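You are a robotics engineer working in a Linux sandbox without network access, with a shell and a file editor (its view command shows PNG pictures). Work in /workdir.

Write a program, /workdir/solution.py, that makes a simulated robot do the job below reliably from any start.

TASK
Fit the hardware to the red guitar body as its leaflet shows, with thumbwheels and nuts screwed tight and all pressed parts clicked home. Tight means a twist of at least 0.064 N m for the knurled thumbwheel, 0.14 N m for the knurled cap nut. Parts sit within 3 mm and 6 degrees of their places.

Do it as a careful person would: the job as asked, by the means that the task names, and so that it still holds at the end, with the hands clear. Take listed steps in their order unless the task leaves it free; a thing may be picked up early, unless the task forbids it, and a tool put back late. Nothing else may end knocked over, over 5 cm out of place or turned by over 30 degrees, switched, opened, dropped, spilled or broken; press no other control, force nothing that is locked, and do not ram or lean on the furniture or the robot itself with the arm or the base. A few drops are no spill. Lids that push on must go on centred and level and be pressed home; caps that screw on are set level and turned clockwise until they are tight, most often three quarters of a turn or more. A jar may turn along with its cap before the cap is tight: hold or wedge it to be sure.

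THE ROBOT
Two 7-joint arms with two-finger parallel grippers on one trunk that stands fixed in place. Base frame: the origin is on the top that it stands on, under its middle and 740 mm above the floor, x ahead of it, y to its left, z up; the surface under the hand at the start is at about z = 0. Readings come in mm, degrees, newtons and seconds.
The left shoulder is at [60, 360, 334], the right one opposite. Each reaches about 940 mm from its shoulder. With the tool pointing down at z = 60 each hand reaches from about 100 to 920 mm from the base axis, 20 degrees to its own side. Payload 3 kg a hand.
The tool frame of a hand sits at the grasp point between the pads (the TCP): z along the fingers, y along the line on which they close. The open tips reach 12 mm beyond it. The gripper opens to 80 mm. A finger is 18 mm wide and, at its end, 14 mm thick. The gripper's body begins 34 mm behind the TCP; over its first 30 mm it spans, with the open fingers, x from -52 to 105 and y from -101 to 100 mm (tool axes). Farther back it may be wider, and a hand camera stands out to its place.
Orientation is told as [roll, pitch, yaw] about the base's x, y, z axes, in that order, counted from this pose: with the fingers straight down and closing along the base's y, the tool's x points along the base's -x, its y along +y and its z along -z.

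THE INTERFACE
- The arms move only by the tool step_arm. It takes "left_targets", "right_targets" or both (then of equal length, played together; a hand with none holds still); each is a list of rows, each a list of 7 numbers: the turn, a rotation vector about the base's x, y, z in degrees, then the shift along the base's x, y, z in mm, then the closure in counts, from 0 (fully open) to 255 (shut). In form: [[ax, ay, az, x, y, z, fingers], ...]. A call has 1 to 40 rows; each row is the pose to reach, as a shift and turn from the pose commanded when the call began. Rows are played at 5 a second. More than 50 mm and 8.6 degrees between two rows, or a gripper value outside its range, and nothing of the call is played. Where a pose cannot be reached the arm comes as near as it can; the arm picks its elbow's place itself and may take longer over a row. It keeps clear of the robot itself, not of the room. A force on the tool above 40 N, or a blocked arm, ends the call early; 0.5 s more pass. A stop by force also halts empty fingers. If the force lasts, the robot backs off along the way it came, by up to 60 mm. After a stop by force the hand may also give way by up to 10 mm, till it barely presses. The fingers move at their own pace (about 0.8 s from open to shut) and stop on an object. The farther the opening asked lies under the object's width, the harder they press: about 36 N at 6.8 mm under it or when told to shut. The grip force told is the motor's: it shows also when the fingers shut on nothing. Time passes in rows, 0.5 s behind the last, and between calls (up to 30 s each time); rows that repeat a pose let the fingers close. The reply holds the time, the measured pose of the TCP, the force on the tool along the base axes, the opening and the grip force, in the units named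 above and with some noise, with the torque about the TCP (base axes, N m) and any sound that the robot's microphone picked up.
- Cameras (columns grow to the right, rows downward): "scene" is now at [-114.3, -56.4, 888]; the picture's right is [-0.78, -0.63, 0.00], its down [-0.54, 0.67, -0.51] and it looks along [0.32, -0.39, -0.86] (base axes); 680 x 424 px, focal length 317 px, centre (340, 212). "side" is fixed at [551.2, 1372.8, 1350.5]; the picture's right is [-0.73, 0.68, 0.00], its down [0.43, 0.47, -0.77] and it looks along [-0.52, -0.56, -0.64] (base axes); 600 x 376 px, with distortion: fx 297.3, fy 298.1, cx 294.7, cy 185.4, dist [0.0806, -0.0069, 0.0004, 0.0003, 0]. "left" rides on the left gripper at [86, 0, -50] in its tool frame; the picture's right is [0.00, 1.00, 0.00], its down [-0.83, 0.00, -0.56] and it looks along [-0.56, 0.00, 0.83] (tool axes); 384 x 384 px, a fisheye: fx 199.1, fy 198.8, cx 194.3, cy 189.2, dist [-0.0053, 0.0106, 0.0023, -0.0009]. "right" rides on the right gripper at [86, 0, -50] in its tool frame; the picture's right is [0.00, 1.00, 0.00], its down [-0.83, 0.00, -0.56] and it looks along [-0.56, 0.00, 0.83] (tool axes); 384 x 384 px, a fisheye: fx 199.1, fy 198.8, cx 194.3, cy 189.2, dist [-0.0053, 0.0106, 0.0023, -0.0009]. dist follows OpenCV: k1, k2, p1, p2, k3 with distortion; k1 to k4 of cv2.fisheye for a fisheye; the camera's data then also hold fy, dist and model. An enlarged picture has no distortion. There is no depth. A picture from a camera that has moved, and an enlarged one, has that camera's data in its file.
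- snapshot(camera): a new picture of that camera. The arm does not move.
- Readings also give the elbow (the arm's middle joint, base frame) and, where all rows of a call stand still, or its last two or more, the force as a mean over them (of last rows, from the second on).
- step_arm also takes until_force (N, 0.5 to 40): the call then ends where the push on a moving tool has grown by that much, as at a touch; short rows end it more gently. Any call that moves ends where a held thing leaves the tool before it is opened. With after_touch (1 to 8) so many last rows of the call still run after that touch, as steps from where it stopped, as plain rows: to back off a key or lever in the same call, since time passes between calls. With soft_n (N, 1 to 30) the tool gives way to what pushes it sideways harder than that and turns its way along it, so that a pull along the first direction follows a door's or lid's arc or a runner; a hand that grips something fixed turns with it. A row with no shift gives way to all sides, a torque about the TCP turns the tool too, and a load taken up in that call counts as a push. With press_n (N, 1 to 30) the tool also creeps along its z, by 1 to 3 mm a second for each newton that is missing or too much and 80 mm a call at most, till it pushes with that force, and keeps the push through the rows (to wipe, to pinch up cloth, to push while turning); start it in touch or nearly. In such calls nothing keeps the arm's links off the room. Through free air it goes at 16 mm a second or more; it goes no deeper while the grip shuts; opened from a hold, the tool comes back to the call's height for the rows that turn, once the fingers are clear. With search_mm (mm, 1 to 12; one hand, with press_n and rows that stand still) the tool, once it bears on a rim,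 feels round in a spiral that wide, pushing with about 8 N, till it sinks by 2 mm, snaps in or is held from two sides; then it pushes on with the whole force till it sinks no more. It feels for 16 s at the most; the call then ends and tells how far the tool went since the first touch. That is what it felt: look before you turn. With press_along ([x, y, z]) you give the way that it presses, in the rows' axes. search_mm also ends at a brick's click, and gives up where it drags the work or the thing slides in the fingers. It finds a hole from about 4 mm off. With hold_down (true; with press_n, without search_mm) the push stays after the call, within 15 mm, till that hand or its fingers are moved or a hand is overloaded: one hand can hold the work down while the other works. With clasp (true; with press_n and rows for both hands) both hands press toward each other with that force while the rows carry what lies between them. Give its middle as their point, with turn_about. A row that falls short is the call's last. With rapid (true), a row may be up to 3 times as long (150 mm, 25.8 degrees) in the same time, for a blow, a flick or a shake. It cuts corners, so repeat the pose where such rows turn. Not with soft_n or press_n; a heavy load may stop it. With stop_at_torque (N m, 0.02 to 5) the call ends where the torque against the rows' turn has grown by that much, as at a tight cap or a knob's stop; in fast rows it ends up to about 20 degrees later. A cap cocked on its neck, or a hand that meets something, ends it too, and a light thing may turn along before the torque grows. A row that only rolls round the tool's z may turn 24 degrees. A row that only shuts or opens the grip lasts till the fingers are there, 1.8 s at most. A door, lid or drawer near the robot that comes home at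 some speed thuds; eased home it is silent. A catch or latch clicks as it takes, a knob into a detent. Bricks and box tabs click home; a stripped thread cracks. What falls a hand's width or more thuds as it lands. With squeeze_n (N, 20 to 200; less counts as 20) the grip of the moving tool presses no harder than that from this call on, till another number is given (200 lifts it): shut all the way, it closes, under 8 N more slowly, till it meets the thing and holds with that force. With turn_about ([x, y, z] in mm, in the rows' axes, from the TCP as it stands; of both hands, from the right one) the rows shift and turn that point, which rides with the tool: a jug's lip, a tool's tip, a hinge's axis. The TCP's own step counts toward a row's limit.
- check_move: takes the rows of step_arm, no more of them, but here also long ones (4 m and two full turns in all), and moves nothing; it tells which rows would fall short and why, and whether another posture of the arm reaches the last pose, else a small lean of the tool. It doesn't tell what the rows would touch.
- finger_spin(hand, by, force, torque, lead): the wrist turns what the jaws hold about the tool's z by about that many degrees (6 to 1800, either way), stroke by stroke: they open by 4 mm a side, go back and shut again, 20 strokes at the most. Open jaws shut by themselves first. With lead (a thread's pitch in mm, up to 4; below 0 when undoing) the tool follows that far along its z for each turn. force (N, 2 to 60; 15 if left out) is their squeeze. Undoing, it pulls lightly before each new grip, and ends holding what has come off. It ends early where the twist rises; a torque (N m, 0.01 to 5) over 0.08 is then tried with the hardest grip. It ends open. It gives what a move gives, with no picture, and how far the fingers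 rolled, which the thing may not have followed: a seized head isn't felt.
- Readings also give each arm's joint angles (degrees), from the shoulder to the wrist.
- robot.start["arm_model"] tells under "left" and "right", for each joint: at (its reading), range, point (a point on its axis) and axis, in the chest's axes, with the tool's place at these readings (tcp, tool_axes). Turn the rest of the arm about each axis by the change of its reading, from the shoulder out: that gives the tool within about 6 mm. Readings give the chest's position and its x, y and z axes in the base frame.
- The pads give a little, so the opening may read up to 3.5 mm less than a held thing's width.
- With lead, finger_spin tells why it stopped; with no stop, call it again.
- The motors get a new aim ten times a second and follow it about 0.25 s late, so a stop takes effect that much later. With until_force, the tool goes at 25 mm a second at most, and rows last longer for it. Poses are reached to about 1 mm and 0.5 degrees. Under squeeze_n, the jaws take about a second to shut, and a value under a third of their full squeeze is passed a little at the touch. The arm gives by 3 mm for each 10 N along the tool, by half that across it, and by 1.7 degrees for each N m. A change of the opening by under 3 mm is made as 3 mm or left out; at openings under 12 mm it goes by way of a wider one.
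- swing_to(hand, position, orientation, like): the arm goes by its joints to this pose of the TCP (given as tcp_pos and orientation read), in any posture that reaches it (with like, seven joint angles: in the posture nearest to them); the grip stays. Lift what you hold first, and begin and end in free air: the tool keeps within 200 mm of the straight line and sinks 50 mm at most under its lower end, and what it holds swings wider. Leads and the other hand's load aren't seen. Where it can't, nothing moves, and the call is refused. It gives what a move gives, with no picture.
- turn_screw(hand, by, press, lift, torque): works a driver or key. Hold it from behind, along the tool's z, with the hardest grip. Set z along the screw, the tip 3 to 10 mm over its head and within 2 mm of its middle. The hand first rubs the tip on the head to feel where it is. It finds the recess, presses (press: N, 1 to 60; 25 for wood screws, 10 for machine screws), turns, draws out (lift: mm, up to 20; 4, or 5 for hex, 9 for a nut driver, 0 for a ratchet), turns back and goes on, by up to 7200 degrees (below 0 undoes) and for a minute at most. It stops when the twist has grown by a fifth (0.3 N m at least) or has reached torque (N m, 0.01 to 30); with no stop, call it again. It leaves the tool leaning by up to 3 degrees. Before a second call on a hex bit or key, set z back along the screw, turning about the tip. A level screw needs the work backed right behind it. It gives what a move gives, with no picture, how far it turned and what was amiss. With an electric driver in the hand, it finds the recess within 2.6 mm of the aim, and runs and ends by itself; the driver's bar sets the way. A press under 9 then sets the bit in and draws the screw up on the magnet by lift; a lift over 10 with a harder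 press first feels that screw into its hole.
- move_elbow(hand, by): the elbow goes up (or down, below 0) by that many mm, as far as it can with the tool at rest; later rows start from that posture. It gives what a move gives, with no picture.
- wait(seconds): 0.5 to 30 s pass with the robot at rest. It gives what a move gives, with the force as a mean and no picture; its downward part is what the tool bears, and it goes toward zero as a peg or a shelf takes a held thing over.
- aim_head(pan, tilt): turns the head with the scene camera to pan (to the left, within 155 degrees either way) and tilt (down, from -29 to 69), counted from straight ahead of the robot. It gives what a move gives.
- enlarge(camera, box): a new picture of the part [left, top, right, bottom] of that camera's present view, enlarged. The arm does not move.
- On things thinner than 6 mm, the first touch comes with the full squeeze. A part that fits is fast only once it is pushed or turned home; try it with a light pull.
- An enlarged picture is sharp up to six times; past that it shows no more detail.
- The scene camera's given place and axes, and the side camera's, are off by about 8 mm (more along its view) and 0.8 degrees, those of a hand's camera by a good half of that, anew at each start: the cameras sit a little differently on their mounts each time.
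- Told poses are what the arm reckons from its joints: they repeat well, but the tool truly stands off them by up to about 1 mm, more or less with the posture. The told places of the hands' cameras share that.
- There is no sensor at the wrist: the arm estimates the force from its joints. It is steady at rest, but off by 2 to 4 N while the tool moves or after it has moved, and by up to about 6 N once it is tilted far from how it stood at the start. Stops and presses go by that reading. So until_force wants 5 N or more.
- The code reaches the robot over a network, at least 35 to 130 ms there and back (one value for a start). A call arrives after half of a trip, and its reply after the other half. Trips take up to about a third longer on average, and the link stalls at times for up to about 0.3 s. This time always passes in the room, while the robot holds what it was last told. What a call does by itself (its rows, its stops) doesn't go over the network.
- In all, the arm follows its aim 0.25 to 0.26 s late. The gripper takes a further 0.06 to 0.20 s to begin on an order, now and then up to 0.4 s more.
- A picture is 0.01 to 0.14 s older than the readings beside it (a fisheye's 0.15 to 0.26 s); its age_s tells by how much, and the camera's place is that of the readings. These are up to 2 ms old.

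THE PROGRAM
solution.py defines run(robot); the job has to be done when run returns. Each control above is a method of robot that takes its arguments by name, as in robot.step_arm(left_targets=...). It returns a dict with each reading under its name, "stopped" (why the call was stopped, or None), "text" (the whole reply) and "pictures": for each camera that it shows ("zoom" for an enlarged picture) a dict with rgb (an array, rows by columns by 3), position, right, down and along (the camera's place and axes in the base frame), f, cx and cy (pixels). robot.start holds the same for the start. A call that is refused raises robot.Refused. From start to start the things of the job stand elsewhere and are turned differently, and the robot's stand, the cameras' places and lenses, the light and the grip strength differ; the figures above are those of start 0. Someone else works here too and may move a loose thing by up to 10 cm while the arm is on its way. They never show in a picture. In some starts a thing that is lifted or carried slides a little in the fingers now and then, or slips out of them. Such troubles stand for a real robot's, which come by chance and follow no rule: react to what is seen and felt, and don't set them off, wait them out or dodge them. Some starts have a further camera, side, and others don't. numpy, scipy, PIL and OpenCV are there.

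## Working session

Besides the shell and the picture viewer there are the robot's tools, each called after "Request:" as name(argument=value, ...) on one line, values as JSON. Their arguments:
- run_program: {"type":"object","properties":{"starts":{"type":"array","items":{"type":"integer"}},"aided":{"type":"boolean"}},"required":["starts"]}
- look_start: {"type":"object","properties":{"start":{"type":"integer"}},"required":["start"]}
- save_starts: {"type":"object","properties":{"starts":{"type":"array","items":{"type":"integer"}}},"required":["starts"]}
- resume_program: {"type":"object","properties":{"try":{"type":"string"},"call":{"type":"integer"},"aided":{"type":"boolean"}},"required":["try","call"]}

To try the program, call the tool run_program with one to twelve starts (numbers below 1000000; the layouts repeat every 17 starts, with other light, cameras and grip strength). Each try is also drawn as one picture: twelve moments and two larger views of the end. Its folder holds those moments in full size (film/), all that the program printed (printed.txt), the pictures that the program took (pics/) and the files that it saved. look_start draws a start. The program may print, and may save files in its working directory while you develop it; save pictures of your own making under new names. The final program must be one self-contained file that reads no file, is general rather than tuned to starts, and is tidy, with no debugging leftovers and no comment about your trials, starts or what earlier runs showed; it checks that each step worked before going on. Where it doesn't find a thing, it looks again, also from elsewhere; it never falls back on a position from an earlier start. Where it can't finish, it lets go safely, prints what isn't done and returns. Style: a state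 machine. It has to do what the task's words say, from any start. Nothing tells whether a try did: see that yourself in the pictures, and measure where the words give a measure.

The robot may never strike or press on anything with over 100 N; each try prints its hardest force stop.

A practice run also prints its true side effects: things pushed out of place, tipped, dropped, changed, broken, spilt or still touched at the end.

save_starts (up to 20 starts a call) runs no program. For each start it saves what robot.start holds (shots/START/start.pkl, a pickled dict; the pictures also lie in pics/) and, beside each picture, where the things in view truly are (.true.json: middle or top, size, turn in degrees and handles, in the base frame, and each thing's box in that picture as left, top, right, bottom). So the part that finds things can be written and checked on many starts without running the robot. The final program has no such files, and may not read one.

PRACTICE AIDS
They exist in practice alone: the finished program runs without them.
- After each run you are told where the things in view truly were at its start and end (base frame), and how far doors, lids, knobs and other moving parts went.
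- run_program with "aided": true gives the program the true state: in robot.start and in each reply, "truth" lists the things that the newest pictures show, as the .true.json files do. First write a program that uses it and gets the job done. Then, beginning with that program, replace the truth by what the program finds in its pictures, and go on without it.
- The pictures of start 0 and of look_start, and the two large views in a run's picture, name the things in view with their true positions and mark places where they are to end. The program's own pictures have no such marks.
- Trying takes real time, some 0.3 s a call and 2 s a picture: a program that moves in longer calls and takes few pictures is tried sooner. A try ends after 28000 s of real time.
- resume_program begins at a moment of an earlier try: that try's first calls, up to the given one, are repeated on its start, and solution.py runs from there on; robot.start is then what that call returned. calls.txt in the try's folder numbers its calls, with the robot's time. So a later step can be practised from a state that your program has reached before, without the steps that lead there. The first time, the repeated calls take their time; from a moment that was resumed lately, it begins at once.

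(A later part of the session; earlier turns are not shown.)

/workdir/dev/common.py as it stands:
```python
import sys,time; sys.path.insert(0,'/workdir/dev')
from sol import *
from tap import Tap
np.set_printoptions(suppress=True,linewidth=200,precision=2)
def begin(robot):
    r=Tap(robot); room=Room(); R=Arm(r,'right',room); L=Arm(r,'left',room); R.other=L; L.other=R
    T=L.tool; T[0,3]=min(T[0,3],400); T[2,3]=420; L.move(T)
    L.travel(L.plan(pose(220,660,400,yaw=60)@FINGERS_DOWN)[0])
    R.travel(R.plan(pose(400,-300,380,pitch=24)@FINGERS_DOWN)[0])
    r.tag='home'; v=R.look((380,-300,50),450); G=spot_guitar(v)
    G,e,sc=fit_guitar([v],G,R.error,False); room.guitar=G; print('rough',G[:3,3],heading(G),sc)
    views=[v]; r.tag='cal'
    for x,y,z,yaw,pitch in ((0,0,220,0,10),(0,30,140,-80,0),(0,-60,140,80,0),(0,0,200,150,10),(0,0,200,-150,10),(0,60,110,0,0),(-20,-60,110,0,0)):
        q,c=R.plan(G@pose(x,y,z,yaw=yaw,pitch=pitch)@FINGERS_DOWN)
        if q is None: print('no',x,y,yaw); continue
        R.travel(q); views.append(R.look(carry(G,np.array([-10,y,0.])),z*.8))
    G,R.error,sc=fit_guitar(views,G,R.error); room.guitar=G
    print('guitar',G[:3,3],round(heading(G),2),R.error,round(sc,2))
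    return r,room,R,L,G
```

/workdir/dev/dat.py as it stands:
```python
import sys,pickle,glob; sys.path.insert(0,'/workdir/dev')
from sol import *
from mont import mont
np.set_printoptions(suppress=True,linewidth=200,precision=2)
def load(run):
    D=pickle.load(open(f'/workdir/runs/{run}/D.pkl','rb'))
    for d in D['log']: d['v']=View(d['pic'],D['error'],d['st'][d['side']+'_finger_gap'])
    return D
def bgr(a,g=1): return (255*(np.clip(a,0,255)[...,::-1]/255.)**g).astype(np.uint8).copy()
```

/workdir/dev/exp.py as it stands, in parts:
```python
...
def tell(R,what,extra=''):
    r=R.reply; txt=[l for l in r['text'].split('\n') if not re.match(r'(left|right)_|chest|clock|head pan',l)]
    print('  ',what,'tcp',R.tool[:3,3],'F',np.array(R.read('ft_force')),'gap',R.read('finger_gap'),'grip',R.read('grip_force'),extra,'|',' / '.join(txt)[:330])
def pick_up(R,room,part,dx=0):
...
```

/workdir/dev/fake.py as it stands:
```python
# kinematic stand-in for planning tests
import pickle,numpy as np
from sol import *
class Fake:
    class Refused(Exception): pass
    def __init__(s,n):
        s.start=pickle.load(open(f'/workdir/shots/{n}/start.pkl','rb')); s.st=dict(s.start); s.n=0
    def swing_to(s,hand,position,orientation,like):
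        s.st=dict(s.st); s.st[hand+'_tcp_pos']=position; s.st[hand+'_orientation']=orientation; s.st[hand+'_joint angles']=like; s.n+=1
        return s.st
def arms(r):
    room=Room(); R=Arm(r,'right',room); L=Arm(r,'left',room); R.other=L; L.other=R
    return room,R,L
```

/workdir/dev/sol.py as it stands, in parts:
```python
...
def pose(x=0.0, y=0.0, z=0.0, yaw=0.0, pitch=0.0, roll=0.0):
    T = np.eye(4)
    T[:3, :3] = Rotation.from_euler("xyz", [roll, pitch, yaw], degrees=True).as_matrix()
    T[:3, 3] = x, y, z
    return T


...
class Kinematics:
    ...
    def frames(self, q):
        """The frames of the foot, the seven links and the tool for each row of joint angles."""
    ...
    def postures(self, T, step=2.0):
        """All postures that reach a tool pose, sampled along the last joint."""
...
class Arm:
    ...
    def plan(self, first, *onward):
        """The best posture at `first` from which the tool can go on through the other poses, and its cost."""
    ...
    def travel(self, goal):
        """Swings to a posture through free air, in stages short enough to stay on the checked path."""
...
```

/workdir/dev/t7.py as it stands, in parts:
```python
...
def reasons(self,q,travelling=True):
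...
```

```bash
cd /workdir && for n in 7 15 3; do echo == $n; grep -v "^rough\|^no " runs/018_start$n/log.txt | cut -c1-330; done
```

```text
== 7
guitar [ 381.18 -397.55   50.  ] -0.09 [-4.48 -2.4  -1.68 -0.07  0.03 -0.29 -0.   -0.02 -0.  ] 0.97
PICK tailpiece [ 126. -620.    0.]
   grasp Grip(width=19, tips=2, spare=7, x=0, y=0.0, yaw=0.0, fit=True) 211
   seen [ 0.29 -0.51  0.   -0.    0.   -0.57] 1.22
   seen [ 0.13 -0.02 -0.02 -0.    0.    0.02] 1.18
   down tcp [ 125.6 -621.    13.7] F [0.  0.1 2.2] gap 26.1 grip 0.2 [ 0.42  0.14  0.3  -0.3   0.2   0.05] | 
   shut tcp [ 125.6 -620.9   13.6] F [0.  0.3 2.2] gap 18.3 grip 39.0  | right joints allow a turn about the tool's z of: [220.0, -180.0]
   up tcp [ 125.6 -620.4  140.5] F [ 0.1  1.6 -1.8] gap 18.3 grip 39.5  | right joints allow a turn about the tool's z of: [160.0, -180.0]
   in hand [ 0.06 -0.07  0.37 -0.09 -0.22 -0.07] [-0.46 -0.05 14.08] 1.08
   seat 80.4756083290592 1 5.770035018408308
   in hand [-0.23 -0.18  1.33  0.03 -0.01  0.07] [-0.7  -0.23 15.41] 0.97
   guitar [0.69 0.63 0.07 0.   0.1  0.05] 0.6
   in tcp [ 380.5 -487.8   65.2] F [0.3 0.6 1.5] gap 18.3 grip 38.8 rel [ 0.76  0.21 -0.28] | right joints allow a turn about the tool's z of: [190.0, -240.0] / stopped in row 20 (right hand): the force on the tool changed by as much as was asked; the commanded pose now lies on the row's line, as far along as the tool got
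   press10 tcp [ 380.6 -487.8   65. ] F [ 0.2 -1.   9.1] gap 18.3 grip 39.0 rel [ 0.86  0.21 -0.48] | right joints allow a turn about the tool's z of: [190.0, -240.0]
   press20 tcp [ 380.6 -487.8   65. ] F [-3.1  0.4 17.1] gap 18.3 grip 38.9 rel [ 0.86  0.21 -0.48] | right joints allow a turn about the tool's z of: [190.0, -240.0]
   open tcp [ 380.6 -487.7   65. ] F [-0.2  0.7  1.5] gap 23.3 grip 0.1  | right joints allow a turn about the tool's z of: [190.0, -240.0]
   guitar [ 0.54  0.94  0.18 -0.    0.15  0.05] 0.62
   ON [-0.83 -0.56 -0.37 -0.11  0.23 -0.17] 0.97
PICK cap nut [635.   2.   0.]
   grasp Grip(width=17.5, tips=3, spare=7, x=0.0, y=0.0, yaw=0.0, fit=True) 60
   seen [ 1.5  -1.37 -0.   -0.   -0.    0.  ] 0.78
   seen [-0.17  0.3  -0.6  -0.   -0.    0.  ] 0.64
   down tcp [636.4   0.3  15.1] F [1.  0.4 2.2] gap 24.3 grip 0.1 [ 0.46  0.43 -0.1  -0.1  -0.1  -0.1 ] | 
   shut tcp [636.2   0.8  14.9] F [1.5 0.1 1.3] gap 17.0 grip 39.3  | right joints allow a turn about the tool's z of: [250.0, -130.0]
   up tcp [636.8   0.6 140.7] F [ 0.3  0.9 -0.7] gap 17.0 grip 39.0  | right joints allow a turn about the tool's z of: [250.0, -130.0]
   in hand [ 0.72 -0.07 -1.04  0.03  1.13  0.  ] [ 0.6  -0.08 14.66] 1.03
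   seat 34.64239032970374 0 7.37135626969814
   in hand [ 0.08 -0.02 -0.03  0.05  0.01 -0.  ] [ 0.69 -0.11 14.63] 1.04
   guitar [-0.27  0.06 -0.67 -0.13  0.18  0.07] 0.82
   in tcp [ 421.5 -487.3   88.4] F [ 2.1 -0.3  2. ] gap 17.0 grip 39.3 rel [ 0.01  0.03 11.42] | right joints allow a turn about the tool's z of: [320.0, -50.0] / stopped in row 3 (right hand): the force on the tool changed by as much as was asked; the commanded pose now lies on the row's line, as far along as the tool got
   search tcp [ 422.3 -488.7   84.6] F [ 1.5 -0.1  3.1] gap 17.0 grip 39.1 rel [ 0.81 -1.37  7.62] | right joints allow a turn about the tool's z of: [320.0, -50.0] / the right tool went since the first touch: [0.6, -1.5, -3.9] / stopped in row 5 (right hand): it sank and bears again, or is held from two sides; the commanded pos
   spin tcp [ 421.2 -488.    81.9] F [1.4 1.5 1.1] gap 27.2 grip 0.2 rel [-0.29 -0.67  4.92] | fingers rolled: 1080.0 / strokes: 7
[0.0, 1.6, -40.6] [0.11, 0.02, -0.07] 216.6
   spin tcp [ 421.5 -488.4   80.5] F [ 1.  -0.7 -0.2] gap 28.2 grip 0.0 rel [ 0.01 -1.07  3.52] | fingers rolled: 1020.0 / strokes: 7
[-1.4, 0.1, -160.6] [0.28, 0.21, 0.03] 279.5
   spin tcp [ 421.8 -488.5   80. ] F [-0.7  0.1 -0.3] gap 27.4 grip 0.0 rel [ 0.31 -1.17  3.02] | fingers rolled: 87.0 / strokes: 3 / stopped: the twist at the wrist rose to the torque asked for
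[0.6, 1.0, -34.2] [0.16, -0.14, 0.0] 303.7
   guitar [-0.15 -0.64 -0.9  -0.03 -0.01 -0.05] 0.73
   ON [-0.31 -0.02  0.55  0.88  1.11 -0.  ] 0.79
PICK cap nut [ 509. -165.    0.]
Traceback (most recent call last):
  File "solution.py", line 5, in run
    try: go(robot)
         ~~^^^^^^^
  File "solution.py", line 33, in go
    fit(TAILPIECE,pose(0,-90),23.3,'press'); fit(CAP_NUT,pose(41,-90,13),23.3,'screw'); fit(CAP_NUT,pose(-41,-90,13),23.3,'screw',1.5)
                                                                                        ~~~^^^^^^^^^^^^^^^^^^^^^^^^^^^^^^^^^^^^^^^^^^^
  File "solution.py", line 12, in fit
    p=get(k); held,g=pick_up(R,room,p,dx); W,held,seat=bring(R,room,p,held,g,seat,entry)
                     ~~~~~~~^^^^^^^^^^^^^
  File "/workdir/dev/exp.py", line 18, in pick_up
    g=choose_grasp((R,R.other),room,part,R.random); assert g.square; print('   grasp',g.grip,round(g.cost))
                                                           ^^^^^^^^
AssertionError
== 15
guitar [ 380.66 -396.88   50.  ] -0.03 [-0.28 -1.48 -2.62 -0.2  -0.44  0.16  0.04  0.01 -0.  ] 0.97
PICK thumbwheel [ 540. -745.    0.]
   grasp Grip(width=21, tips=1.5, spare=2, x=0.0, y=0.0, yaw=0.0, fit=True) 40
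   seen [-0.08 -0.77 -0.   -0.    0.   -0.  ] 1.12
   seen [-0.19 -0.07 -0.21 -0.    0.   -0.  ] 0.74
   down tcp [ 540.4 -745.4   13.4] F [-2.  -0.5  1. ] gap 28.4 grip 0.1 [ 0.55  0.58  0.1   0.2  -0.1   0.  ] | 
   shut tcp [ 540.5 -745.4   13.3] F [-2.  -0.5  1. ] gap 19.8 grip 31.0  | right joints allow a turn about the tool's z of: [90.0, -310.0]
   up tcp [ 539.4 -745.3  140.1] F [ 1.  -0.4  0.9] gap 19.8 grip 31.3  | right joints allow a turn about the tool's z of: [90.0, -300.0]
   in hand [ 0.16 -0.03 -0.03  0.   -0.42  0.  ] [-0.46 -0.03 13.58] 0.92
   seat 27.249697696676627 0 6.59844970703125
   in hand [ 0.07 -0.01 -0.04  0.01  0.09  0.  ] [-0.37 -0.04 13.54] 0.97
   guitar [-0.13 -0.04 -0.28 -0.07  0.02 -0.  ] 0.68
   in tcp [ 417.3 -440.7   69.8] F [-0.2 -1.2  1.4] gap 19.8 grip 31.4 rel [-0.35 -0.07  3.34] | right joints allow a turn about the tool's z of: [40.0, -340.0] / stopped in row 13 (right hand): the force on the tool changed by as much as was asked; the commanded pose now lies on the row's line, as far along as the tool got
   spin tcp [ 417.3 -441.5   67.2] F [-0.8  0.7  1.9] gap 31.7 grip 0.1 rel [-0.35 -0.87  0.74] | fingers rolled: 1080.0 / strokes: 7
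[0.1, 0.7, -100.3] [-0.39, 0.12, 0.11] 155.7
   spin tcp [ 417.6 -441.4   66.7] F [0.1 0.3 0.4] gap 31.4 grip 0.1 rel [-0.05 -0.77  0.24] | fingers rolled: 353.0 / strokes: 4 / stopped: the twist at the wrist rose to the torque asked for
[0.5, 0.5, -61.2] [-0.21, 0.16, 0.17] 190.2
   spin tcp [ 417.6 -441.5   66.6] F [0.8 1.4 0.8] gap 31.7 grip 0.0 rel [-0.05 -0.87  0.14] | fingers rolled: 1.0 / strokes: 2 / stopped: the twist at the wrist rose to the torque asked for
[0.3, 0.5, -62.4] [-0.38, 0.28, 0.08] 201.4
   guitar [-0.19 -0.03  0.03 -0.01 -0.58  0.12] 0.44
   ON [ 0.09  0.05 -0.33 -0.03  0.07  0.  ] 0.84
PICK bridge [ 555. -659.    0.]
   grasp Grip(width=15, tips=2, spare=5, x=0, y=0.0, yaw=0.0, fit=True) 59
   seen [-0.12 -0.56  0.   -0.    0.    0.24] 0.88
   seen [-0.14 -0.1   0.12 -0.   -0.   -0.01] 0.84
   down tcp [ 555.5 -659.3   14.4] F [-1.6 -0.7  0.9] gap 21.8 grip 0.1 [ 0.03  0.17 -0.4   0.1   0.    0.13] | 
   shut tcp [ 555.4 -659.3   14.4] F [-1.6 -0.6  0.9] gap 14.2 grip 31.2  | right joints allow a turn about the tool's z of: [280.0, -120.0]
   up tcp [ 555.4 -659.6  139.6] F [1.4 1.2 0.5] gap 14.2 grip 30.9  | right joints allow a turn about the tool's z of: [280.0, -120.0]
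   in hand [ 0.05 -0.16  0.04 -0.06  0.05 -0.07] [ 0.03 -0.14 14.32] 0.65
   seat 77.79471636125322 1 19.0751953125
   in hand [-0.05  0.02  1.86  0.01  0.07  0.14] [ 0.   -0.12 16.18] 0.71
   guitar [-0.05 -0.07 -0.21  0.08  0.01  0.01] 0.83
   in tcp [ 380.9 -440.8   76.1] F [-2.4  0.   7.7] gap 14.2 grip 30.6 rel [ 0.19  0.16 -0.06] | right joints allow a turn about the tool's z of: [360.0, -10.0]
   press10 tcp [ 381.  -440.8   75.1] F [-2.3  0.6  8.7] gap 14.2 grip 31.2 rel [ 0.29  0.16 -1.06] | right joints allow a turn about the tool's z of: [360.0, -10.0]
   press20 tcp [ 380.3 -441.    72.7] F [-5.5  1.2 17. ] gap 14.2 grip 31.3 rel [-0.41 -0.04 -3.46] | right joints allow a turn about the tool's z of: [360.0, -20.0]
   open tcp [ 380.3 -441.    72.8] F [ 0.5 -0.1  0.3] gap 19.1 grip 0.0  | right joints allow a turn about the tool's z of: [360.0, -10.0]
   guitar [ 0.16 -0.02 -0.19  0.09 -0.02 -0.02] 0.73
   ON [-0.56 -0.01 -2.51 -0.23  0.18 -0.02] 0.59
== 3
guitar [ 380.54 -396.93   50.  ] -0.08 [ 1.27 -0.31  0.81  0.03  0.63 -0.17  0.01 -0.02 -0.2 ] 0.96
PICK thumbwheel [ 408. -629.    0.]
   grasp Grip(width=21, tips=1.5, spare=2, x=0.0, y=0.0, yaw=0.0, fit=True) 29
   seen [ 0.35 -0.18  0.    0.   -0.    0.  ] 1.08
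   seen [-0.11 -0.05  0.18  0.    0.    0.  ] 0.98
   down tcp [ 407.8 -630.8   13.6] F [-0.6  0.3 -0.5] gap 27.7 grip 0.1 [ 1.62  0.16 -0.1   0.1  -0.3  -0.3 ] | 
   shut tcp [ 407.8 -630.8   13.7] F [-0.8  0.4 -0.2] gap 18.5 grip 32.8  | right joints allow a turn about the tool's z of: [290.0, -140.0]
   up tcp [ 407.2 -630.6  139.8] F [ 0.6 -0.6 -0.7] gap 18.5 grip 33.5  | right joints allow a turn about the tool's z of: [240.0, -90.0]
   in hand [-0.85  0.17 -0.   -0.09  0.79 -0.  ] [-2.22  0.2  13.44] 0.95
   seat 173.6180422081622 3 6.89224910736084
   in hand [ 0.12  0.03 -0.1  -0.06 -0.1  -0.  ] [-2.13  0.24 13.35] 1.08
   guitar [ 0.21 -0.02 -0.05  0.04 -0.08 -0.05] 0.92
   in tcp [ 344.8 -442.6   69.9] F [-0.6  0.5 -0.3] gap 18.5 grip 33.1 rel [-0.34 -0.01  3.44] | right joints allow a turn about the tool's z of: [310.0, -60.0] / stopped in row 13 (right hand): the force on the tool changed by as much as was asked; the commanded pose now lies on the row's line, as far along as the tool got
   spin tcp [ 345.  -442.4   69.8] F [-4.2  0.2  5.5] gap 18.5 grip 33.2 rel [-0.14  0.19  3.34] | stops so far: 1, the hardest at 46 N / stopped: the force on the tool passed its limit at 46 N (the readings are from after the stop); the commanded pose is now the measured one / fingers rolled: 0.0 / strokes: 0
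[-0.1, -1.3, 124.9] [0.12, 0.19, -0.27] 85.8
   spin tcp [ 344.8 -442.5   69.8] F [-4.4  0.4  4. ] gap 18.5 grip 33.1 rel [-0.34  0.09  3.34] | stops so far: 2, the hardest at 46 N / stopped: the force on the tool passed its limit at 40 N (the readings are from after the stop); the commanded pose is now the measured one / fingers rolled: 1.0 / strokes: 1
[0.0, -1.4, 114.8] [0.01, 0.25, -0.17] 88.9
   spin tcp [ 344.1 -442.7   69.6] F [-3.2  0.7  2.9] gap 18.5 grip 32.4 rel [-1.04 -0.11  3.14] | stops so far: 3, the hardest at 55 N / stopped: the force on the tool passed its limit at 55 N (the readings are from after the stop); the commanded pose is now the measured one / fingers rolled: 1.0 / strokes: 1
[0.1, -1.5, 103.8] [-0.3, 0.37, -0.37] 92.0
   guitar [ 0.15 -0.04 -0.31  0.08 -0.05 -0.02] 0.82
   ON [-0.13  0.01  3.37  0.25 -0.24 -0.  ] 1.01
PICK tailpiece [ 156. -602.    0.]
   grasp Grip(width=19, tips=2, spare=7, x=0, y=0.0, yaw=0.0, fit=True) 235
   seen [-0.16  0.07  0.   -0.   -0.    0.13] 1.21
   seen [-0.08  0.01  0.26  0.   -0.    0.  ] 1.21
   down tcp [ 155.8 -603.3   14.3] F [-0.9  1.2 -0.7] gap 25.8 grip 0.0 [ 1.07 -0.15 -0.3  -0.2  -0.2  -0.17] | stops so far: 3, the hardest at 55 N
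   shut tcp [ 155.8 -603.4   14.2] F [-0.7  1.2 -0.6] gap 18.5 grip 32.8  | right joints allow a turn about the tool's z of: [190.0, -220.0] / stops so far: 3, the hardest at 55 N
   up tcp [ 155.4 -602.3  139.7] F [-0.7  1.3 -0.9] gap 18.5 grip 32.7  | right joints allow a turn about the tool's z of: [120.0, -220.0] / stops so far: 3, the hardest at 55 N
   in hand [-0.52 -0.18  2.4  -0.09 -1.98  0.53] [-2.03 -0.17 16.4 ] 0.76
   seat 77.539449625806 0 12.382565294705401
   in hand [ 0.51 -0.01 -0.56 -0.23  0.41 -0.06] [-1.4  -0.12 15.86] 0.76
   guitar [-0.14 -0.26  0.34 -0.3  -0.02 -0.07] 0.52
   in tcp [ 379.6 -486.9   67. ] F [ 0.9  0.2 -0.3] gap 18.5 grip 33.0 rel [0.34 0.07 0.78] | right joints allow a turn about the tool's z of: [190.0, -230.0] / stops so far: 3, the hardest at 55 N / stopped in row 20 (right hand): the force on the tool changed by as much as was asked; the commanded pose now lies on the row's li
   press10 tcp [ 380.  -487.    66.8] F [0.1 0.1 8.7] gap 18.5 grip 33.1 rel [ 0.74 -0.03  0.58] | right joints allow a turn about the tool's z of: [190.0, -240.0] / stops so far: 3, the hardest at 55 N
   press20 tcp [ 380.  -487.    66.7] F [-1.8  0.6 16.2] gap 18.5 grip 32.8 rel [ 0.74 -0.03  0.48] | right joints allow a turn about the tool's z of: [190.0, -240.0] / stops so far: 3, the hardest at 55 N
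   open tcp [ 380.1 -487.    66.7] F [ 1.1  0.4 -0.6] gap 22.4 grip 0.1  | right joints allow a turn about the tool's z of: [190.0, -230.0] / stops so far: 3, the hardest at 55 N
   guitar [ 0.05 -0.36  0.19 -0.09 -0.35  0.19] 0.46
   ON [ 0.69  0.46 -0.2   0.07  0.18 -0.21] 0.99
PICK cap nut [572.   1.   0.]
   grasp Grip(width=17.5, tips=3, spare=7, x=0.0, y=0.0, yaw=0.0, fit=True) 39
   seen [ 0.3   0.65 -0.   -0.    0.    0.  ] 0.83
   seen [ 0.05  0.06 -0.11 -0.    0.   -0.  ] 0.72
   down tcp [572.    1.4  15. ] F [-0.1 -0.1  0.6] gap 24.6 grip 0.0 [ 0.46  0.08  0.    0.2   0.1  -0.2 ] | stops so far: 3, the hardest at 55 N
   shut tcp [572.    1.4  15.1] F [-0.1 -0.1  0.7] gap 16.5 grip 32.8  | right joints allow a turn about the tool's z of: [170.0, -230.0] / stops so far: 3, the hardest at 55 N
   up tcp [572.    1.1 139.7] F [-1.5  0.5 -0.6] gap 16.5 grip 33.2  | right joints allow a turn about the tool's z of: [170.0, -230.0] / stops so far: 3, the hardest at 55 N
   in hand [ 1.26  0.25 -0.51 -0.05  1.78 -0.  ] [ 1.24  0.27 14.61] 1.05
   seat 31.266114004775247 0 6.804102310167124
   in hand [ 0.13  0.01 -0.08 -0.02 -0.17  0.  ] [ 1.33  0.29 14.54] 1.06
   guitar [ 0.39  0.6  -0.25  0.01  0.    0.01] 0.92
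   in tcp [ 423.4 -485.5   88.3] F [-0.9  0.3  1.4] gap 16.5 grip 33.1 rel [ 0.82  0.31 10.99] | right joints allow a turn about the tool's z of: [230.0, -140.0] / stops so far: 3, the hardest at 55 N / stopped in row 5 (right hand): the force on the tool changed by as much as was asked; the commanded pose now lies on the row's 
   search tcp [ 421.4 -487.2   84.2] F [-1.3 -0.1  1.3] gap 16.2 grip 33.0 rel [-1.18 -1.39  6.89] | right joints allow a turn about the tool's z of: [240.0, -140.0] / the right tool went since the first touch: [-2.2, -1.6, -4.1] / stops so far: 3, the hardest at 55 N / stopped in row 5 (right hand): it sank and bears again, or 
   spin tcp [ 421.6 -487.3   83.6] F [-0.9  0.8  1.2] gap 26.3 grip 0.1 rel [-0.98 -1.49  6.29] | stops so far: 3, the hardest at 55 N / fingers rolled: 1080.0 / strokes: 7
[0.5, 2.0, -130.8] [-0.09, 0.34, -0.18] 272.3
   spin tcp [ 422.6 -487.2   82.4] F [-0.5  1.   1.1] gap 27.2 grip 0.1 rel [ 0.02 -1.39  5.09] | stops so far: 3, the hardest at 55 N / fingers rolled: 940.0 / strokes: 6
[-0.9, 2.3, -171.9] [-0.14, 0.18, -0.21] 332.9
   spin tcp [ 421.  -487.2   83.1] F [-0.5  0.1  0.1] gap 26.3 grip 0.1 rel [-1.58 -1.39  5.79] | stops so far: 3, the hardest at 55 N / fingers rolled: 143.0 / strokes: 3 / stopped: the twist at the wrist rose to the torque asked for
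[2.0, 2.3, -103.7] [-0.04, 0.28, -0.53] 357.6
   guitar [ 0.08 -0.36 -0.72 -0.36 -0.    0.08] 0.83
   ON [-0.01  0.03  0.43  2.1  -0.26  0.  ] 0.86
```

```bash
cd /workdir && sed -i "s/if not re.match(r'(left|right)_|chest|clock|head pan',l)/if not re.match(r'(left|right)[_ ]|chest|clock|head pan|stops so far',l)/; s/' \/ '.join(txt)\[:330\]/re.sub('; the commanded.*| \\\\(right hand\\\\)','',' \/ '.join(txt))[:200]/" dev/exp.py; grep -n "def tell" -A3 dev/exp.py; for n in 13 9 5; do echo == $n; grep -v "^rough\|^no \|^    \|^  File" runs/018_start$n/log.txt | sed 's/right joints allow a turn about the tool.s z of: \[[-0-9., ]*\]//; s/; the commanded.*//; s/the force on the tool changed by as much as was asked/touch/; s/(right hand)//' | cut -c1-260; done
```

```text
13:def tell(R,what,extra=''):
14-    r=R.reply; txt=[l for l in r['text'].split('\n') if not re.match(r'(left|right)[_ ]|chest|clock|head pan|stops so far',l)]
15-    print('  ',what,'tcp',R.tool[:3,3],'F',np.array(R.read('ft_force')),'gap',R.read('finger_gap'),'grip',R.read('grip_force'),extra,'|',re.sub('; the commanded.*| \(right hand\)','',' / '.join(txt))[:200])
16-def pick_up(R,room,part,dx=0):
== 13
guitar [ 379.86 -496.86   50.  ] 0.03 [ 2.79 -1.19  3.05  0.43 -0.14 -0.23 -0.04  0.05  0.  ] 0.99
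PICK battery [ 344. -276.    0.]
   grasp Grip(width=26.5, tips=11, spare=2, x=0, y=0.0, yaw=0.0, fit=True) 175
   seen [ 0.46 -0.07 -0.    0.   -0.    0.19] 0.91
   seen [ 0.07 -0.04 -0.02 -0.   -0.   -0.02] 0.91
   down tcp [ 344.2 -276.    22.9] F [-1.  -0.6  0.9] gap 34.0 grip 0.1 [ 0.4   0.27  0.1  -0.    0.   -0.33] | 
   shut tcp [ 344.2 -275.9   22.9] F [-1.1 -0.4  0.9] gap 25.2 grip 34.0  | 
   up tcp [ 344.  -276.   140.1] F [ 0.9 -0.3 -2.5] gap 25.2 grip 33.9  | 
   in hand [-0.51 -0.03  0.29 -0.16 -0.21 -0.32] [-0.98  0.04 23.21] 0.79
   seat 289.50690405809684 0 4.149123827369401
Traceback (most recent call last):
sol.Setback: the right arm cannot swing there
== 9
guitar [ 380.09 -397.04   50.  ] 0.07 [-6.25 -1.28 -3.41  0.31 -0.02 -0.1  -0.01 -0.04  0.  ] 0.98
PICK black pickup [  98. -106.    0.]
   grasp Grip(width=38, tips=13.5, spare=2, x=0, y=0.0, yaw=0.0, fit=True) 245
   seen [-0.38  0.44 -0.    0.    0.   -0.11] 1.03
   seen [-0.2   0.02 -0.33  0.    0.    0.03] 0.86
   down tcp [  97.8 -105.    25.3] F [ 0.2 -1.2  0.9] gap 45.1 grip 0.1 [-0.25 -0.16  0.2  -0.1   0.   -0.08] | 
   shut tcp [  97.8 -105.    25.2] F [ 0.2 -1.1  1.3] gap 37.6 grip 28.2  | 
   up tcp [  97.4 -105.   139.7] F [ 0.7  0.  -1.8] gap 37.6 grip 28.3  | 
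   in hand [-0.79  0.11  0.06  0.17 -0.59 -0.06] [-0.81  0.03 25.69] 0.82
   seat 132.0744032546891 1 4.334013798481536
   in hand [-0.08  0.1   0.01 -0.04  0.41 -0.  ] [-0.71  0.15 25.71] 0.92
   guitar [ 0.33  0.01  0.04  0.01  0.25 -0.02] 0.67
   in tcp [ 380.2 -397.2   63.7] F [ 5.1 -0.8  2.7] gap 37.6 grip 28.2 rel [ 1.18  0.1  -0.05] | 
   open tcp [ 380.2 -397.    63.2] F [ 1.1 -0.9  2.9] gap 41.6 grip 0.1  | 
   touch tcp [ 380.2 -396.6   70.7] F [ 0.4 -1.7  1.8] gap 0.0 grip 22.5 rel [0.58 0.44 1.06] |  / stopped in row 8 : touch
   push15 tcp [ 380.2 -396.6   70.6] F [-3.4 -1.2 14.6] gap 0.0 grip 21.5 rel [0.58 0.44 0.96] | 
   push30 tcp [ 380.2 -396.6   70.6] F [-5.4 -2.5 30.3] gap 0.0 grip 21.4 rel [0.58 0.44 0.96] | 
   guitar [ 0.02 -0.09 -0.19  0.01  0.25  0.06] 0.72
   ON [-0.8   0.02 -1.11  0.01  0.64 -0.07] 0.93
PICK gold pickup [188.  61.   0.]
   grasp Grip(width=38, tips=13.5, spare=2, x=0, y=0.0, yaw=0.0, fit=True) 91
   seen [-0.28 -0.02 -0.   -0.    0.    0.19] 1.02
   seen [-0.29  0.02 -0.54  0.    0.    0.03] 0.89
   down tcp [187.8  61.2  25.2] F [-0.1 -1.   1.7] gap 44.4 grip 0.0 [ 0.32 -0.14  0.3  -0.1  -0.2   0.11] | 
   shut tcp [187.7  61.2  25.2] F [-0.1 -0.7  1.8] gap 37.6 grip 28.3  | 
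   up tcp [187.8  61.  140.3] F [ 0.9 -0.3 -2.9] gap 37.6 grip 27.7  | 
   in hand [-0.7   0.14  0.21  0.54 -0.52 -0.09] [-1.16 -0.1  25.95] 0.81
   seat 114.82857937204551 0 4.527734122263716
   in hand [ 1.53 -0.09 -0.63 -0.66 -0.55 -0.2 ] [ 0.12  0.12 25.3 ] 0.76
   guitar [-0.05  0.16  0.16  0.01  0.22  0.01] 0.27
   in tcp [ 379.9 -309.5   63.7] F [ 1.2 -0.7  0.7] gap 37.6 grip 27.9 rel [ 0.37 -0.72  0.24] |  / stopped in row 11 : touch
   open tcp [ 379.9 -309.5   63.7] F [ 0.8 -1.   0.9] gap 41.6 grip 0.0  | 
   touch tcp [ 380.4 -309.    70.7] F [ 0.  -0.1  2.6] gap 0.0 grip 20.1 rel [ 0.34 -0.12  0.95] |  / stopped in row 7 : touch
   push15 tcp [ 380.4 -309.1   70.7] F [-3. -2. 14.] gap 0.0 grip 20.2 rel [ 0.34 -0.22  0.95] | 
   push30 tcp [ 380.5 -309.    70.6] F [-6.8 -3.8 29.5] gap 0.0 grip 20.1 rel [ 0.44 -0.12  0.85] | 
   guitar [-0.07 -0.82 -0.14  0.52  0.03 -0.47] 0.78
   ON [-0.08  0.87  0.12  0.53  0.5   0.35] 0.94
PICK pickup ring [385. -92.  14.]
   grasp Grip(width=4.3, tips=3, spare=1, x=0, y=21.85, yaw=0.0, fit=True) 37
   seen [-0.06 -0.24  0.   -0.   -0.    0.08] 1.25
   seen [-0.18  0.02  0.47 -0.    0.   -0.02] 1.25
   down tcp [384.6 -70.1  29.1] F [ 1.1 -1.3  1.8] gap 14.1 grip 0.0 [ 0.14  0.27 -0.1  -0.   -0.1  -0.04] | 
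   shut tcp [384.6 -70.1  29.1] F [ 1.2 -1.3  1.9] gap 3.1 grip 27.8  | 
   up tcp [384.3 -69.9 140.2] F [ 0.1 -1.2 -1.2] gap 3.1 grip 28.4  | 
   in hand [ 0.03 -0.05  0.21 -0.05  0.11 -0.15] [ -0.12 -21.89  14.86] 0.89
   seat 27858.027067993346 0 -15.5151019167972
   in hand [-0.05  0.04 -0.   -0.04 -0.13 -0.04] [ -0.21 -21.84  14.88] 1.14
   guitar [-0.23 -0.28  0.21  0.23 -0.35 -0.02] 0.66
   in tcp [ 380.1 -375.6   70.7] F [ 1.5 -1.2  1. ] gap 3.1 grip 27.7 rel [ 0.51 -0.08  5.56] |  / stopped in row 8 : touch
   open tcp [ 380.  -375.6   70.7] F [ 1.5 -0.9  0.6] gap 13.0 grip 0.1  | 
   touch tcp [ 380.8 -364.7   70.3] F [ 0.4 -1.1  5.1] gap 0.0 grip 22.0 rel [ 1.08 -0.3   0.96] |  / stopped in row 8 : touch
   push15 tcp [ 380.6 -364.3   69.2] F [-0.7  1.4 16.8] gap 0.0 grip 21.7 rel [ 0.88  0.1  -0.14] | 
   push30 tcp [ 380.6 -364.3   69.1] F [-4.2  2.6 29.7] gap 0.0 grip 22.3 rel [ 0.88  0.1  -0.24] | 
   touch tcp [ 380.4 -430.2   70.4] F [ 0.5 -1.7  4.3] gap 0.0 grip 21.9 rel [0.63 0.2  1.33] |  / stopped in row 8 : touch
   push15 tcp [ 380.4 -430.    69.4] F [ 0.3  0.1 15.7] gap 0.0 grip 22.0 rel [0.63 0.4  0.33] | 
   push30 tcp [ 380.4 -430.1   69.3] F [-3.5  0.3 28.1] gap 0.0 grip 21.5 rel [0.63 0.3  0.23] | 
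   guitar [-0.36 -0.08  0.29  0.07 -0.27 -0.12] 0.76
   ON [-0.16  0.23  1.56  0.19  0.22 -0.22] 1.18
== 5
guitar [ 380.   -296.69   50.  ] 0.08 [ 0.1   3.01  4.14  0.17  0.23 -0.42  0.16  0.01 -0.38] 0.96
PICK control panel [ 298. -666.    0.]
   grasp Grip(width=43.3, tips=17.5, spare=6, x=0.0, y=0.0, yaw=90, fit=True) 43
   seen [-0.01  0.23  0.   -0.    0.    0.49] 0.88
   seen [ 0.04  0.12  0.28 -0.    0.    0.03] 0.77
   down tcp [ 298.  -666.1   29.8] F [ 1.2 -1.8  0.9] gap 50.0 grip 0.0 [-0.45 -0.04 -0.3   0.1  -0.   -0.28] | 
   shut tcp [ 298.  -666.1   29.8] F [ 0.7 -1.8  1.5] gap 43.2 grip 35.0  | 
   up tcp [ 297.5 -665.8  140. ] F [ 0.6 -0.6 -3.7] gap 43.2 grip 34.7  | 
   in hand [-0.46  0.94 -0.59  0.21  0.48 -0.09] [ 0.24  0.83 28.93] 0.68
   seat 223.43411491636547 0 14.341328266994466
   in hand [ 0.33 -0.02 -0.06 -0.03 -0.31 -0.01] [ 0.41  0.83 28.88] 0.74
   guitar [ 0.3  -0.34  0.1  -0.01 -0.01  0.01] 0.6
   in tcp [ 288.6 -363.2   68.1] F [-0.8 -0.5  0.5] gap 43.2 grip 35.1 rel [-0.14  0.19  1.12] |  / stopped in row 12 : touch
   open tcp [ 288.6 -363.2   68.1] F [-0.4 -0.6  0.1] gap 47.2 grip 0.1  | 
   touch tcp [ 289.  -362.6   68.1] F [-0.4 -1.1  2.2] gap 0.0 grip 26.9 rel [ 0.58 -0.08  3.8 ] |  / stopped in row 5 : touch
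   push15 tcp [ 289.2 -362.7   65.5] F [-0.5 -0.7 12.4] gap 0.0 grip 26.4 rel [ 0.78 -0.18  1.2 ] | 
   push30 tcp [ 289.  -362.8   64.3] F [-1.4 -1.6 23.9] gap 0.0 grip 26.9 rel [ 0.58 -0.28 -0.  ] |  / heard: snap
   guitar [-0.31 -0.78  0.59  0.   -0.   -0.06] 0.65
   ON [-0.09 -2.84  3.21 -7.99  1.6  -0.8 ] 0.27
PICK knob [ 505. -578.    0.]
   grasp Grip(width=20, tips=4, spare=7, x=0.0, y=0.0, yaw=0.0, fit=True) 56
   seen [-0.66  1.33  0.    0.    0.   -0.  ] 0.91
   seen [ 0.03  0.15 -0.29  0.    0.    0.  ] 0.24
   down tcp [ 504.8 -577.1   49.9] F [ 1.4 -3.   4. ] gap 14.9 grip 0.0 [  0.58  -0.43 -33.9    0.2    0.1    0.1 ] | 
   shut tcp [ 504.2 -577.3   48.5] F [ 0.8 -2.7 -0.1] gap 0.0 grip 23.3  | 
   up tcp [ 504.5 -576.8  139.8] F [ 0.  -1.9 -1.6] gap 0.0 grip 23.3  | 
   in hand [ 0.17 -0.02  0.04  0.01  0.46  0.  ] [-0.09 -0.03 50.23] 0.09
   seat 235.05788233387648 20 58.23841335405447
   in hand [-0.12 -0.01 -0.02  0.01 -1.43  0.  ] [-1.46 -0.05 50.19] -0.02
   guitar [-0.34  0.38 -0.01  0.25 -0.07 -0.08] 0.36
   in tcp [ 287.1 -343.2  102.7] F [-1.1 -0.1  0.3] gap 0.0 grip 23.4 rel [-0.35  0.27 -2.2 ] | 
   press10 tcp [ 287.  -343.3   80.9] F [-0.8 -1.8  0.8] gap 0.0 grip 23.5 rel [ -0.45   0.17 -24.  ] | 
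   press20 tcp [ 287.  -343.6   62.3] F [ 1.2 -0.3  3.6] gap 0.0 grip 23.3 rel [ -0.45  -0.13 -42.6 ] |  / stops so far: 1, the hardest at 45 N / stopped in row 6 : the force on the tool passed its limit at 45 N (the readings are from after the stop)
   open tcp [ 287.1 -343.2   62.5] F [0.4 1.4 4.4] gap 24.0 grip 0.2  |  / stops so far: 1, the hardest at 45 N
   guitar [-0.41 -0.11  0.17  0.17 -0.06  0.  ] 0.35
   ON [ 0.03  0.    7.97  0.    0.05 -0.  ] 0.06
PICK knob [ 346. -564.    0.]
   grasp Grip(width=20, tips=4, spare=7, x=0.0, y=0.0, yaw=0.0, fit=True) 90
   seen [ 0.01  0.68 -0.    0.   -0.    0.  ] 0.94
   seen [-0.07 -0.02  0.02  0.    0.    0.  ] 0.74
   down tcp [ 346.  -564.4   15.9] F [ 0.5 -0.7  0.9] gap 27.4 grip 0.1 [ 1.05  0.13  0.1  -0.1   0.   -0.2 ] | stops so far: 1, the hardest at 45 N
   shut tcp [ 346.  -564.4   15.9] F [ 0.6 -0.6  1. ] gap 18.6 grip 35.4  |  / stops so far: 1, the hardest at 45 N
   up tcp [ 346.1 -564.4  140.1] F [-0.7 -0.2 -2.2] gap 18.6 grip 34.9  |  / stops so far: 1, the hardest at 45 N
   in hand [ 1.26  0.95 -0.63 -0.02 -2.03 -0.  ] [-0.35  0.96 15.2 ] 0.58
   seat 214.43580541556864 8 5.298449516296387
Traceback (most recent call last):
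sol.Setback: the right arm cannot swing there
```

```bash
cd /workdir && tail -8 runs/018_start13/calls.txt | cut -c1-330; echo; tail -8 runs/018_start5/calls.txt | cut -c1-330; grep -n "swing" runs/018_start5/calls.txt | sed -n '20,34p' | cut -c1-250
```

```text
39 56.4 s enlarge
40 58.1 s step_arm
41 59.2 s wait
42 60.2 s step_arm
43 62.0 s step_arm
44 63.0 s wait
45 63.1 s enlarge
46 65.4 s swing_to

142 184.9 s wait
143 186.1 s step_arm
144 187.7 s step_arm
145 188.7 s wait
146 188.8 s enlarge
147 190.9 s swing_to
148 192.9 s swing_to
149 196.1 s swing_to
85:85 113.1 s swing_to
86:86 115.6 s swing_to
87:87 117.6 s swing_to
100:100 134.9 s swing_to
101:101 136.8 s swing_to
102:102 138.8 s swing_to
132:132 173.2 s swing_to
133:133 175.2 s swing_to
134:134 177.3 s swing_to
147:147 190.9 s swing_to
148:148 192.9 s swing_to
149:149 196.1 s swing_to
```

```bash
cd /workdir && cp solution.py dev/mech1.py && cat > solution.py <<'E'
import sys,traceback; sys.path.insert(0,'/workdir/dev')
from exp import *
from t7 import reasons
def run(robot):
    so=sys.stdout; sys.stdout=open('log.txt','w',buffering=1)
    try: go(robot)
    except Exception: traceback.print_exc(file=sys.stdout)
    sys.stdout=so
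def go(robot):
    r,room,R,L,G=begin(robot); rng=np.random.default_rng(N); K=R.kinematics; out=[]
    np.set_printoptions(precision=0)
    R.travel(R.plan(pose(400,-300,250)@FINGERS_DOWN)[0]); home=R.joints
    def sw(q):
        T=K.frames(q)[0,-1]@FINGERS_DOWN
        try: R.reply=robot.swing_to(hand='right',position=T[:3,3].tolist(),orientation=Rotation.from_matrix(T[:3,:3]).as_euler('xyz',degrees=True).tolist(),like=q.tolist()); return None
        except robot.Refused as e: return str(e)
    while len(out)<110:
        rad=rng.uniform(120,290); b=rng.uniform(-30,50); ln=rng.choice([0,0,10,25])
        T=pose(60,-360,0,yaw=b)@pose(rad,0,rng.choice([140,200]),pitch=ln)@pose(yaw=rng.uniform(0,360))@FINGERS_DOWN
        Q=K.postures(T,3)
        if not len(Q): continue
        f=reasons(R,Q); ok=(f[:,:3].min(1)>20)&(f[:,3]>-15)&(f[:,4]>-30)
        if not ok.any(): continue
        k=rng.choice(np.flatnonzero(ok)); q=Q[k]
        # come near along the straight joint line, in stages
        a=R.joints; path=np.linspace(a,q,2+int(np.abs((q-a)*R.JOINT_COST).max()/45))[1:]
        fl=reasons(R,np.linspace(a,q,40))
        if fl[:,:3].min()<20: continue
        for s in path:
            a=R.joints; e=sw(s); fs=reasons(R,s[None])[0]; fl=reasons(R,np.linspace(a,s,20)); Z=K.frames(np.linspace(a,s,20))[:,-1,2,3]
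            out.append(dict(a=a,q=s,err=e,got=R.joints,fs=fs,fl=fl.min(0)))
            print('REF' if e else 'ok ',s,fs[3:],fl.min(0)[3:],'dq %d'%np.abs(R.joints-s).max(),'sink %d'%(min(Z[0],Z[-1])-Z.min()),e or '')
            if e or np.abs(R.joints-s).max()>20: break
    pickle.dump(out,open('S.pkl','wb'))
E
```

```text
(no output)
```

Request:
run_program(starts=[13,1,0])

```text
start 13: the program ran to its end; ended at 270 s after 143 calls; force stops 0; side effects: none; picture: runs/019_start13/film.png
truly, at the start (base frame, mm): gold pickup middle [266.0, -86.0, 10.0], turned 67.0 degrees; black pickup middle [226.0, -176.0, 10.0], turned -2.0 degrees; preamp battery middle [344.0, -276.0, 9.0], turned -51.0 degrees; guitar bridge middle [142.0, -544.0, 8.0], turned -34.0 degrees; gold tailpiece middle [197.0, -780.0, 7.0], turned -101.0 degrees; cream pickup ring middle [466.0, -86.0, 18.0], turned -83.0 degrees; cream pickup ring middle [477.0, -169.0, 18.0], turned -83.0 degrees; white pickguard middle [566.0, -114.0, 16.0], turned -83.0 degrees; four-pot control panel middle [215.0, -874.0, 15.0], turned 176.0 degrees; black control knob middle [301.0, -708.0, 9.0], turned -147.0 degrees; black control knob middle [614.0, -730.0, 9.0], turned -30.0 degrees; black control knob middle [562.0, -825.0, 9.0], turned -117.0 degrees; black control knob middle [410.0, -751.0, 9.0], turned -109.0 degrees; toggle switch middle [361.0, -723.0, 19.0], turned 101.0 degrees; gold output jack middle [623.0, -781.0, 13.0], turned 134.0 degrees; knurled thumbwheel middle [76.0, -685.0, 4.0], turned 123.0 degrees
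truly, at the end (base frame, mm): gold pickup middle [266.0, -86.0, 10.0], turned 67.0 degrees; black pickup middle [226.0, -176.0, 10.0], turned -2.0 degrees; preamp battery middle [344.0, -276.0, 9.0], turned -51.0 degrees; guitar bridge middle [142.0, -544.0, 8.0], turned -34.0 degrees; gold tailpiece middle [197.0, -780.0, 7.0], turned -101.0 degrees; cream pickup ring middle [466.0, -86.0, 18.0], turned -83.0 degrees; cream pickup ring middle [477.0, -169.0, 18.0], turned -83.0 degrees; white pickguard middle [566.0, -114.0, 16.0], turned -83.0 degrees; four-pot control panel middle [215.0, -874.0, 15.0], turned 176.0 degrees; black control knob middle [562.0, -825.0, 9.0], turned -117.0 degrees; knurled cap nut middle [433.0, -289.0, 8.0], turned -135.0 degrees; knurled cap nut middle [374.0, -52.0, 8.0], turned -148.0 degrees; short silver pole piece middle [263.0, 34.0, 16.0], turned -90.0 degrees; long gold pole piece middle [223.0, 34.0, 17.0], turned -90.0 degrees; short silver pole piece middle [303.0, 34.0, 16.0], turned -90.0 degrees; long gold pole piece middle [343.0, 34.0, 17.0], turned -90.0 degrees

start 1: the program ran to its end; ended at 283 s after 142 calls; force stops 0; side effects: none; picture: runs/019_start1/film.png
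truly, at the start (base frame, mm): gold pickup middle [273.0, -34.0, 10.0], turned 69.0 degrees; black pickup middle [673.0, -174.0, 10.0], turned -65.0 degrees; preamp battery middle [281.0, -281.0, 9.0], turned 80.0 degrees; guitar bridge middle [184.0, -698.0, 8.0], turned 25.0 degrees; gold tailpiece middle [159.0, -587.0, 7.0], turned -161.0 degrees; cream pickup ring middle [396.0, -162.0, 18.0], turned -90.0 degrees; cream pickup ring middle [396.0, -246.0, 18.0], turned -90.0 degrees; white pickguard middle [492.0, -202.0, 16.0], turned -90.0 degrees; four-pot control panel middle [205.0, -794.0, 15.0], turned -179.0 degrees; black control knob middle [588.0, -792.0, 9.0], turned 40.0 degrees; black control knob middle [586.0, -746.0, 9.0], turned -173.0 degrees; black control knob middle [295.0, -696.0, 9.0], turned 13.0 degrees; black control knob middle [457.0, -881.0, 9.0], turned -78.0 degrees; toggle switch middle [384.0, -730.0, 26.0], turned 162.0 degrees; gold output jack middle [662.0, -736.0, 13.0], turned -30.0 degrees; knurled cap nut middle [383.0, -39.0, 8.0], turned 90.0 degrees
truly, at the end (base frame, mm): gold pickup middle [273.0, -34.0, 10.0], turned 69.0 degrees; black pickup middle [673.0, -174.0, 10.0], turned -65.0 degrees; preamp battery middle [281.0, -281.0, 9.0], turned 80.0 degrees; guitar bridge middle [184.0, -698.0, 8.0], turned 25.0 degrees; gold tailpiece middle [159.0, -587.0, 7.0], turned -161.0 degrees; cream pickup ring middle [396.0, -162.0, 18.0], turned -90.0 degrees; cream pickup ring middle [396.0, -246.0, 18.0], turned -90.0 degrees; white pickguard middle [492.0, -202.0, 16.0], turned -90.0 degrees; four-pot control panel middle [205.0, -794.0, 15.0], turned -179.0 degrees; knurled cap nut middle [383.0, -39.0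, 8.0], turned 90.0 degrees; knurled cap nut middle [372.0, -85.0, 8.0], turned 151.0 degrees; ribbed parts board middle [441.0, -204.0, 7.0], turned -90.0 degrees; long gold pole piece middle [223.0, 34.0, 17.0], turned -90.0 degrees; short silver pole piece middle [263.0, 34.0, 16.0], turned -90.0 degrees; short silver pole piece middle [303.0, 34.0, 16.0], turned -90.0 degrees; long gold pole piece middle [343.0, 34.0, 17.0], turned -90.0 degrees

start 0: the program ran to its end; ended at 310 s after 146 calls; force stops 0; side effects: none; picture: runs/019_start0/film.png
truly, at the start (base frame, mm): gold pickup middle [143.0, -46.0, 10.0], turned 72.0 degrees; black pickup middle [213.0, -177.0, 10.0], turned 136.0 degrees; preamp battery middle [189.0, -374.0, 9.0], turned 98.0 degrees; guitar bridge middle [194.0, -528.0, 8.0], turned 47.0 degrees; gold tailpiece middle [151.0, -675.0, 7.0], turned 139.0 degrees; cream pickup ring middle [408.0, -82.0, 18.0], turned -81.0 degrees; cream pickup ring middle [421.0, -164.0, 18.0], turned -81.0 degrees; white pickguard middle [509.0, -106.0, 16.0], turned -81.0 degrees; four-pot control panel middle [287.0, -892.0, 15.0], turned 169.0 degrees; black control knob middle [226.0, -633.0, 9.0], turned -38.0 degrees; black control knob middle [291.0, -691.0, 9.0], turned 130.0 degrees; black control knob middle [517.0, -830.0, 9.0], turned -83.0 degrees; toggle switch middle [410.0, -766.0, 19.0], turned -3.0 degrees; orange switch cap middle [466.0, -819.0, 31.0], turned -91.0 degrees; gold output jack middle [233.0, -723.0, 13.0], turned 173.0 degrees; knurled thumbwheel middle [295.0, -751.0, 4.0], turned 135.0 degrees
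truly, at the end (base frame, mm): gold pickup middle [143.0, -46.0, 10.0], turned 72.0 degrees; black pickup middle [213.0, -177.0, 10.0], turned 136.0 degrees; preamp battery middle [189.0, -374.0, 9.0], turned 98.0 degrees; guitar bridge middle [194.0, -528.0, 8.0], turned 47.0 degrees; gold tailpiece middle [151.0, -675.0, 7.0], turned 139.0 degrees; cream pickup ring middle [408.0, -82.0, 18.0], turned -81.0 degrees; cream pickup ring middle [421.0, -164.0, 18.0], turned -81.0 degrees; white pickguard middle [509.0, -106.0, 16.0], turned -81.0 degrees; four-pot control panel middle [287.0, -892.0, 15.0], turned 169.0 degrees; black control knob middle [517.0, -830.0, 9.0], turned -83.0 degrees; toggle switch middle [410.0, -766.0, 19.0], turned -3.0 degrees; orange switch cap middle [466.0, -819.0, 31.0], turned -91.0 degrees; knurled cap nut middle [422.0, -278.0, 8.0], turned -79.0 degrees; knurled cap nut middle [620.0, -131.0, 8.0], turned -64.0 degrees; ribbed parts board middle [459.0, -116.0, 7.0], turned -81.0 degrees; short silver pole piece middle [263.0, 34.0, 16.0], turned -90.0 degrees
/workdir/dev/exp.py:15: SyntaxWarning: invalid escape sequence '\('
  print('  ',what,'tcp',R.tool[:3,3],'F',np.array(R.read('ft_force')),'gap',R.read('finger_gap'),'grip',R.read('grip_force'),extra,'|',re.sub('; the commanded.*| \(right hand\)','',' / '.join(txt))[:200])
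```

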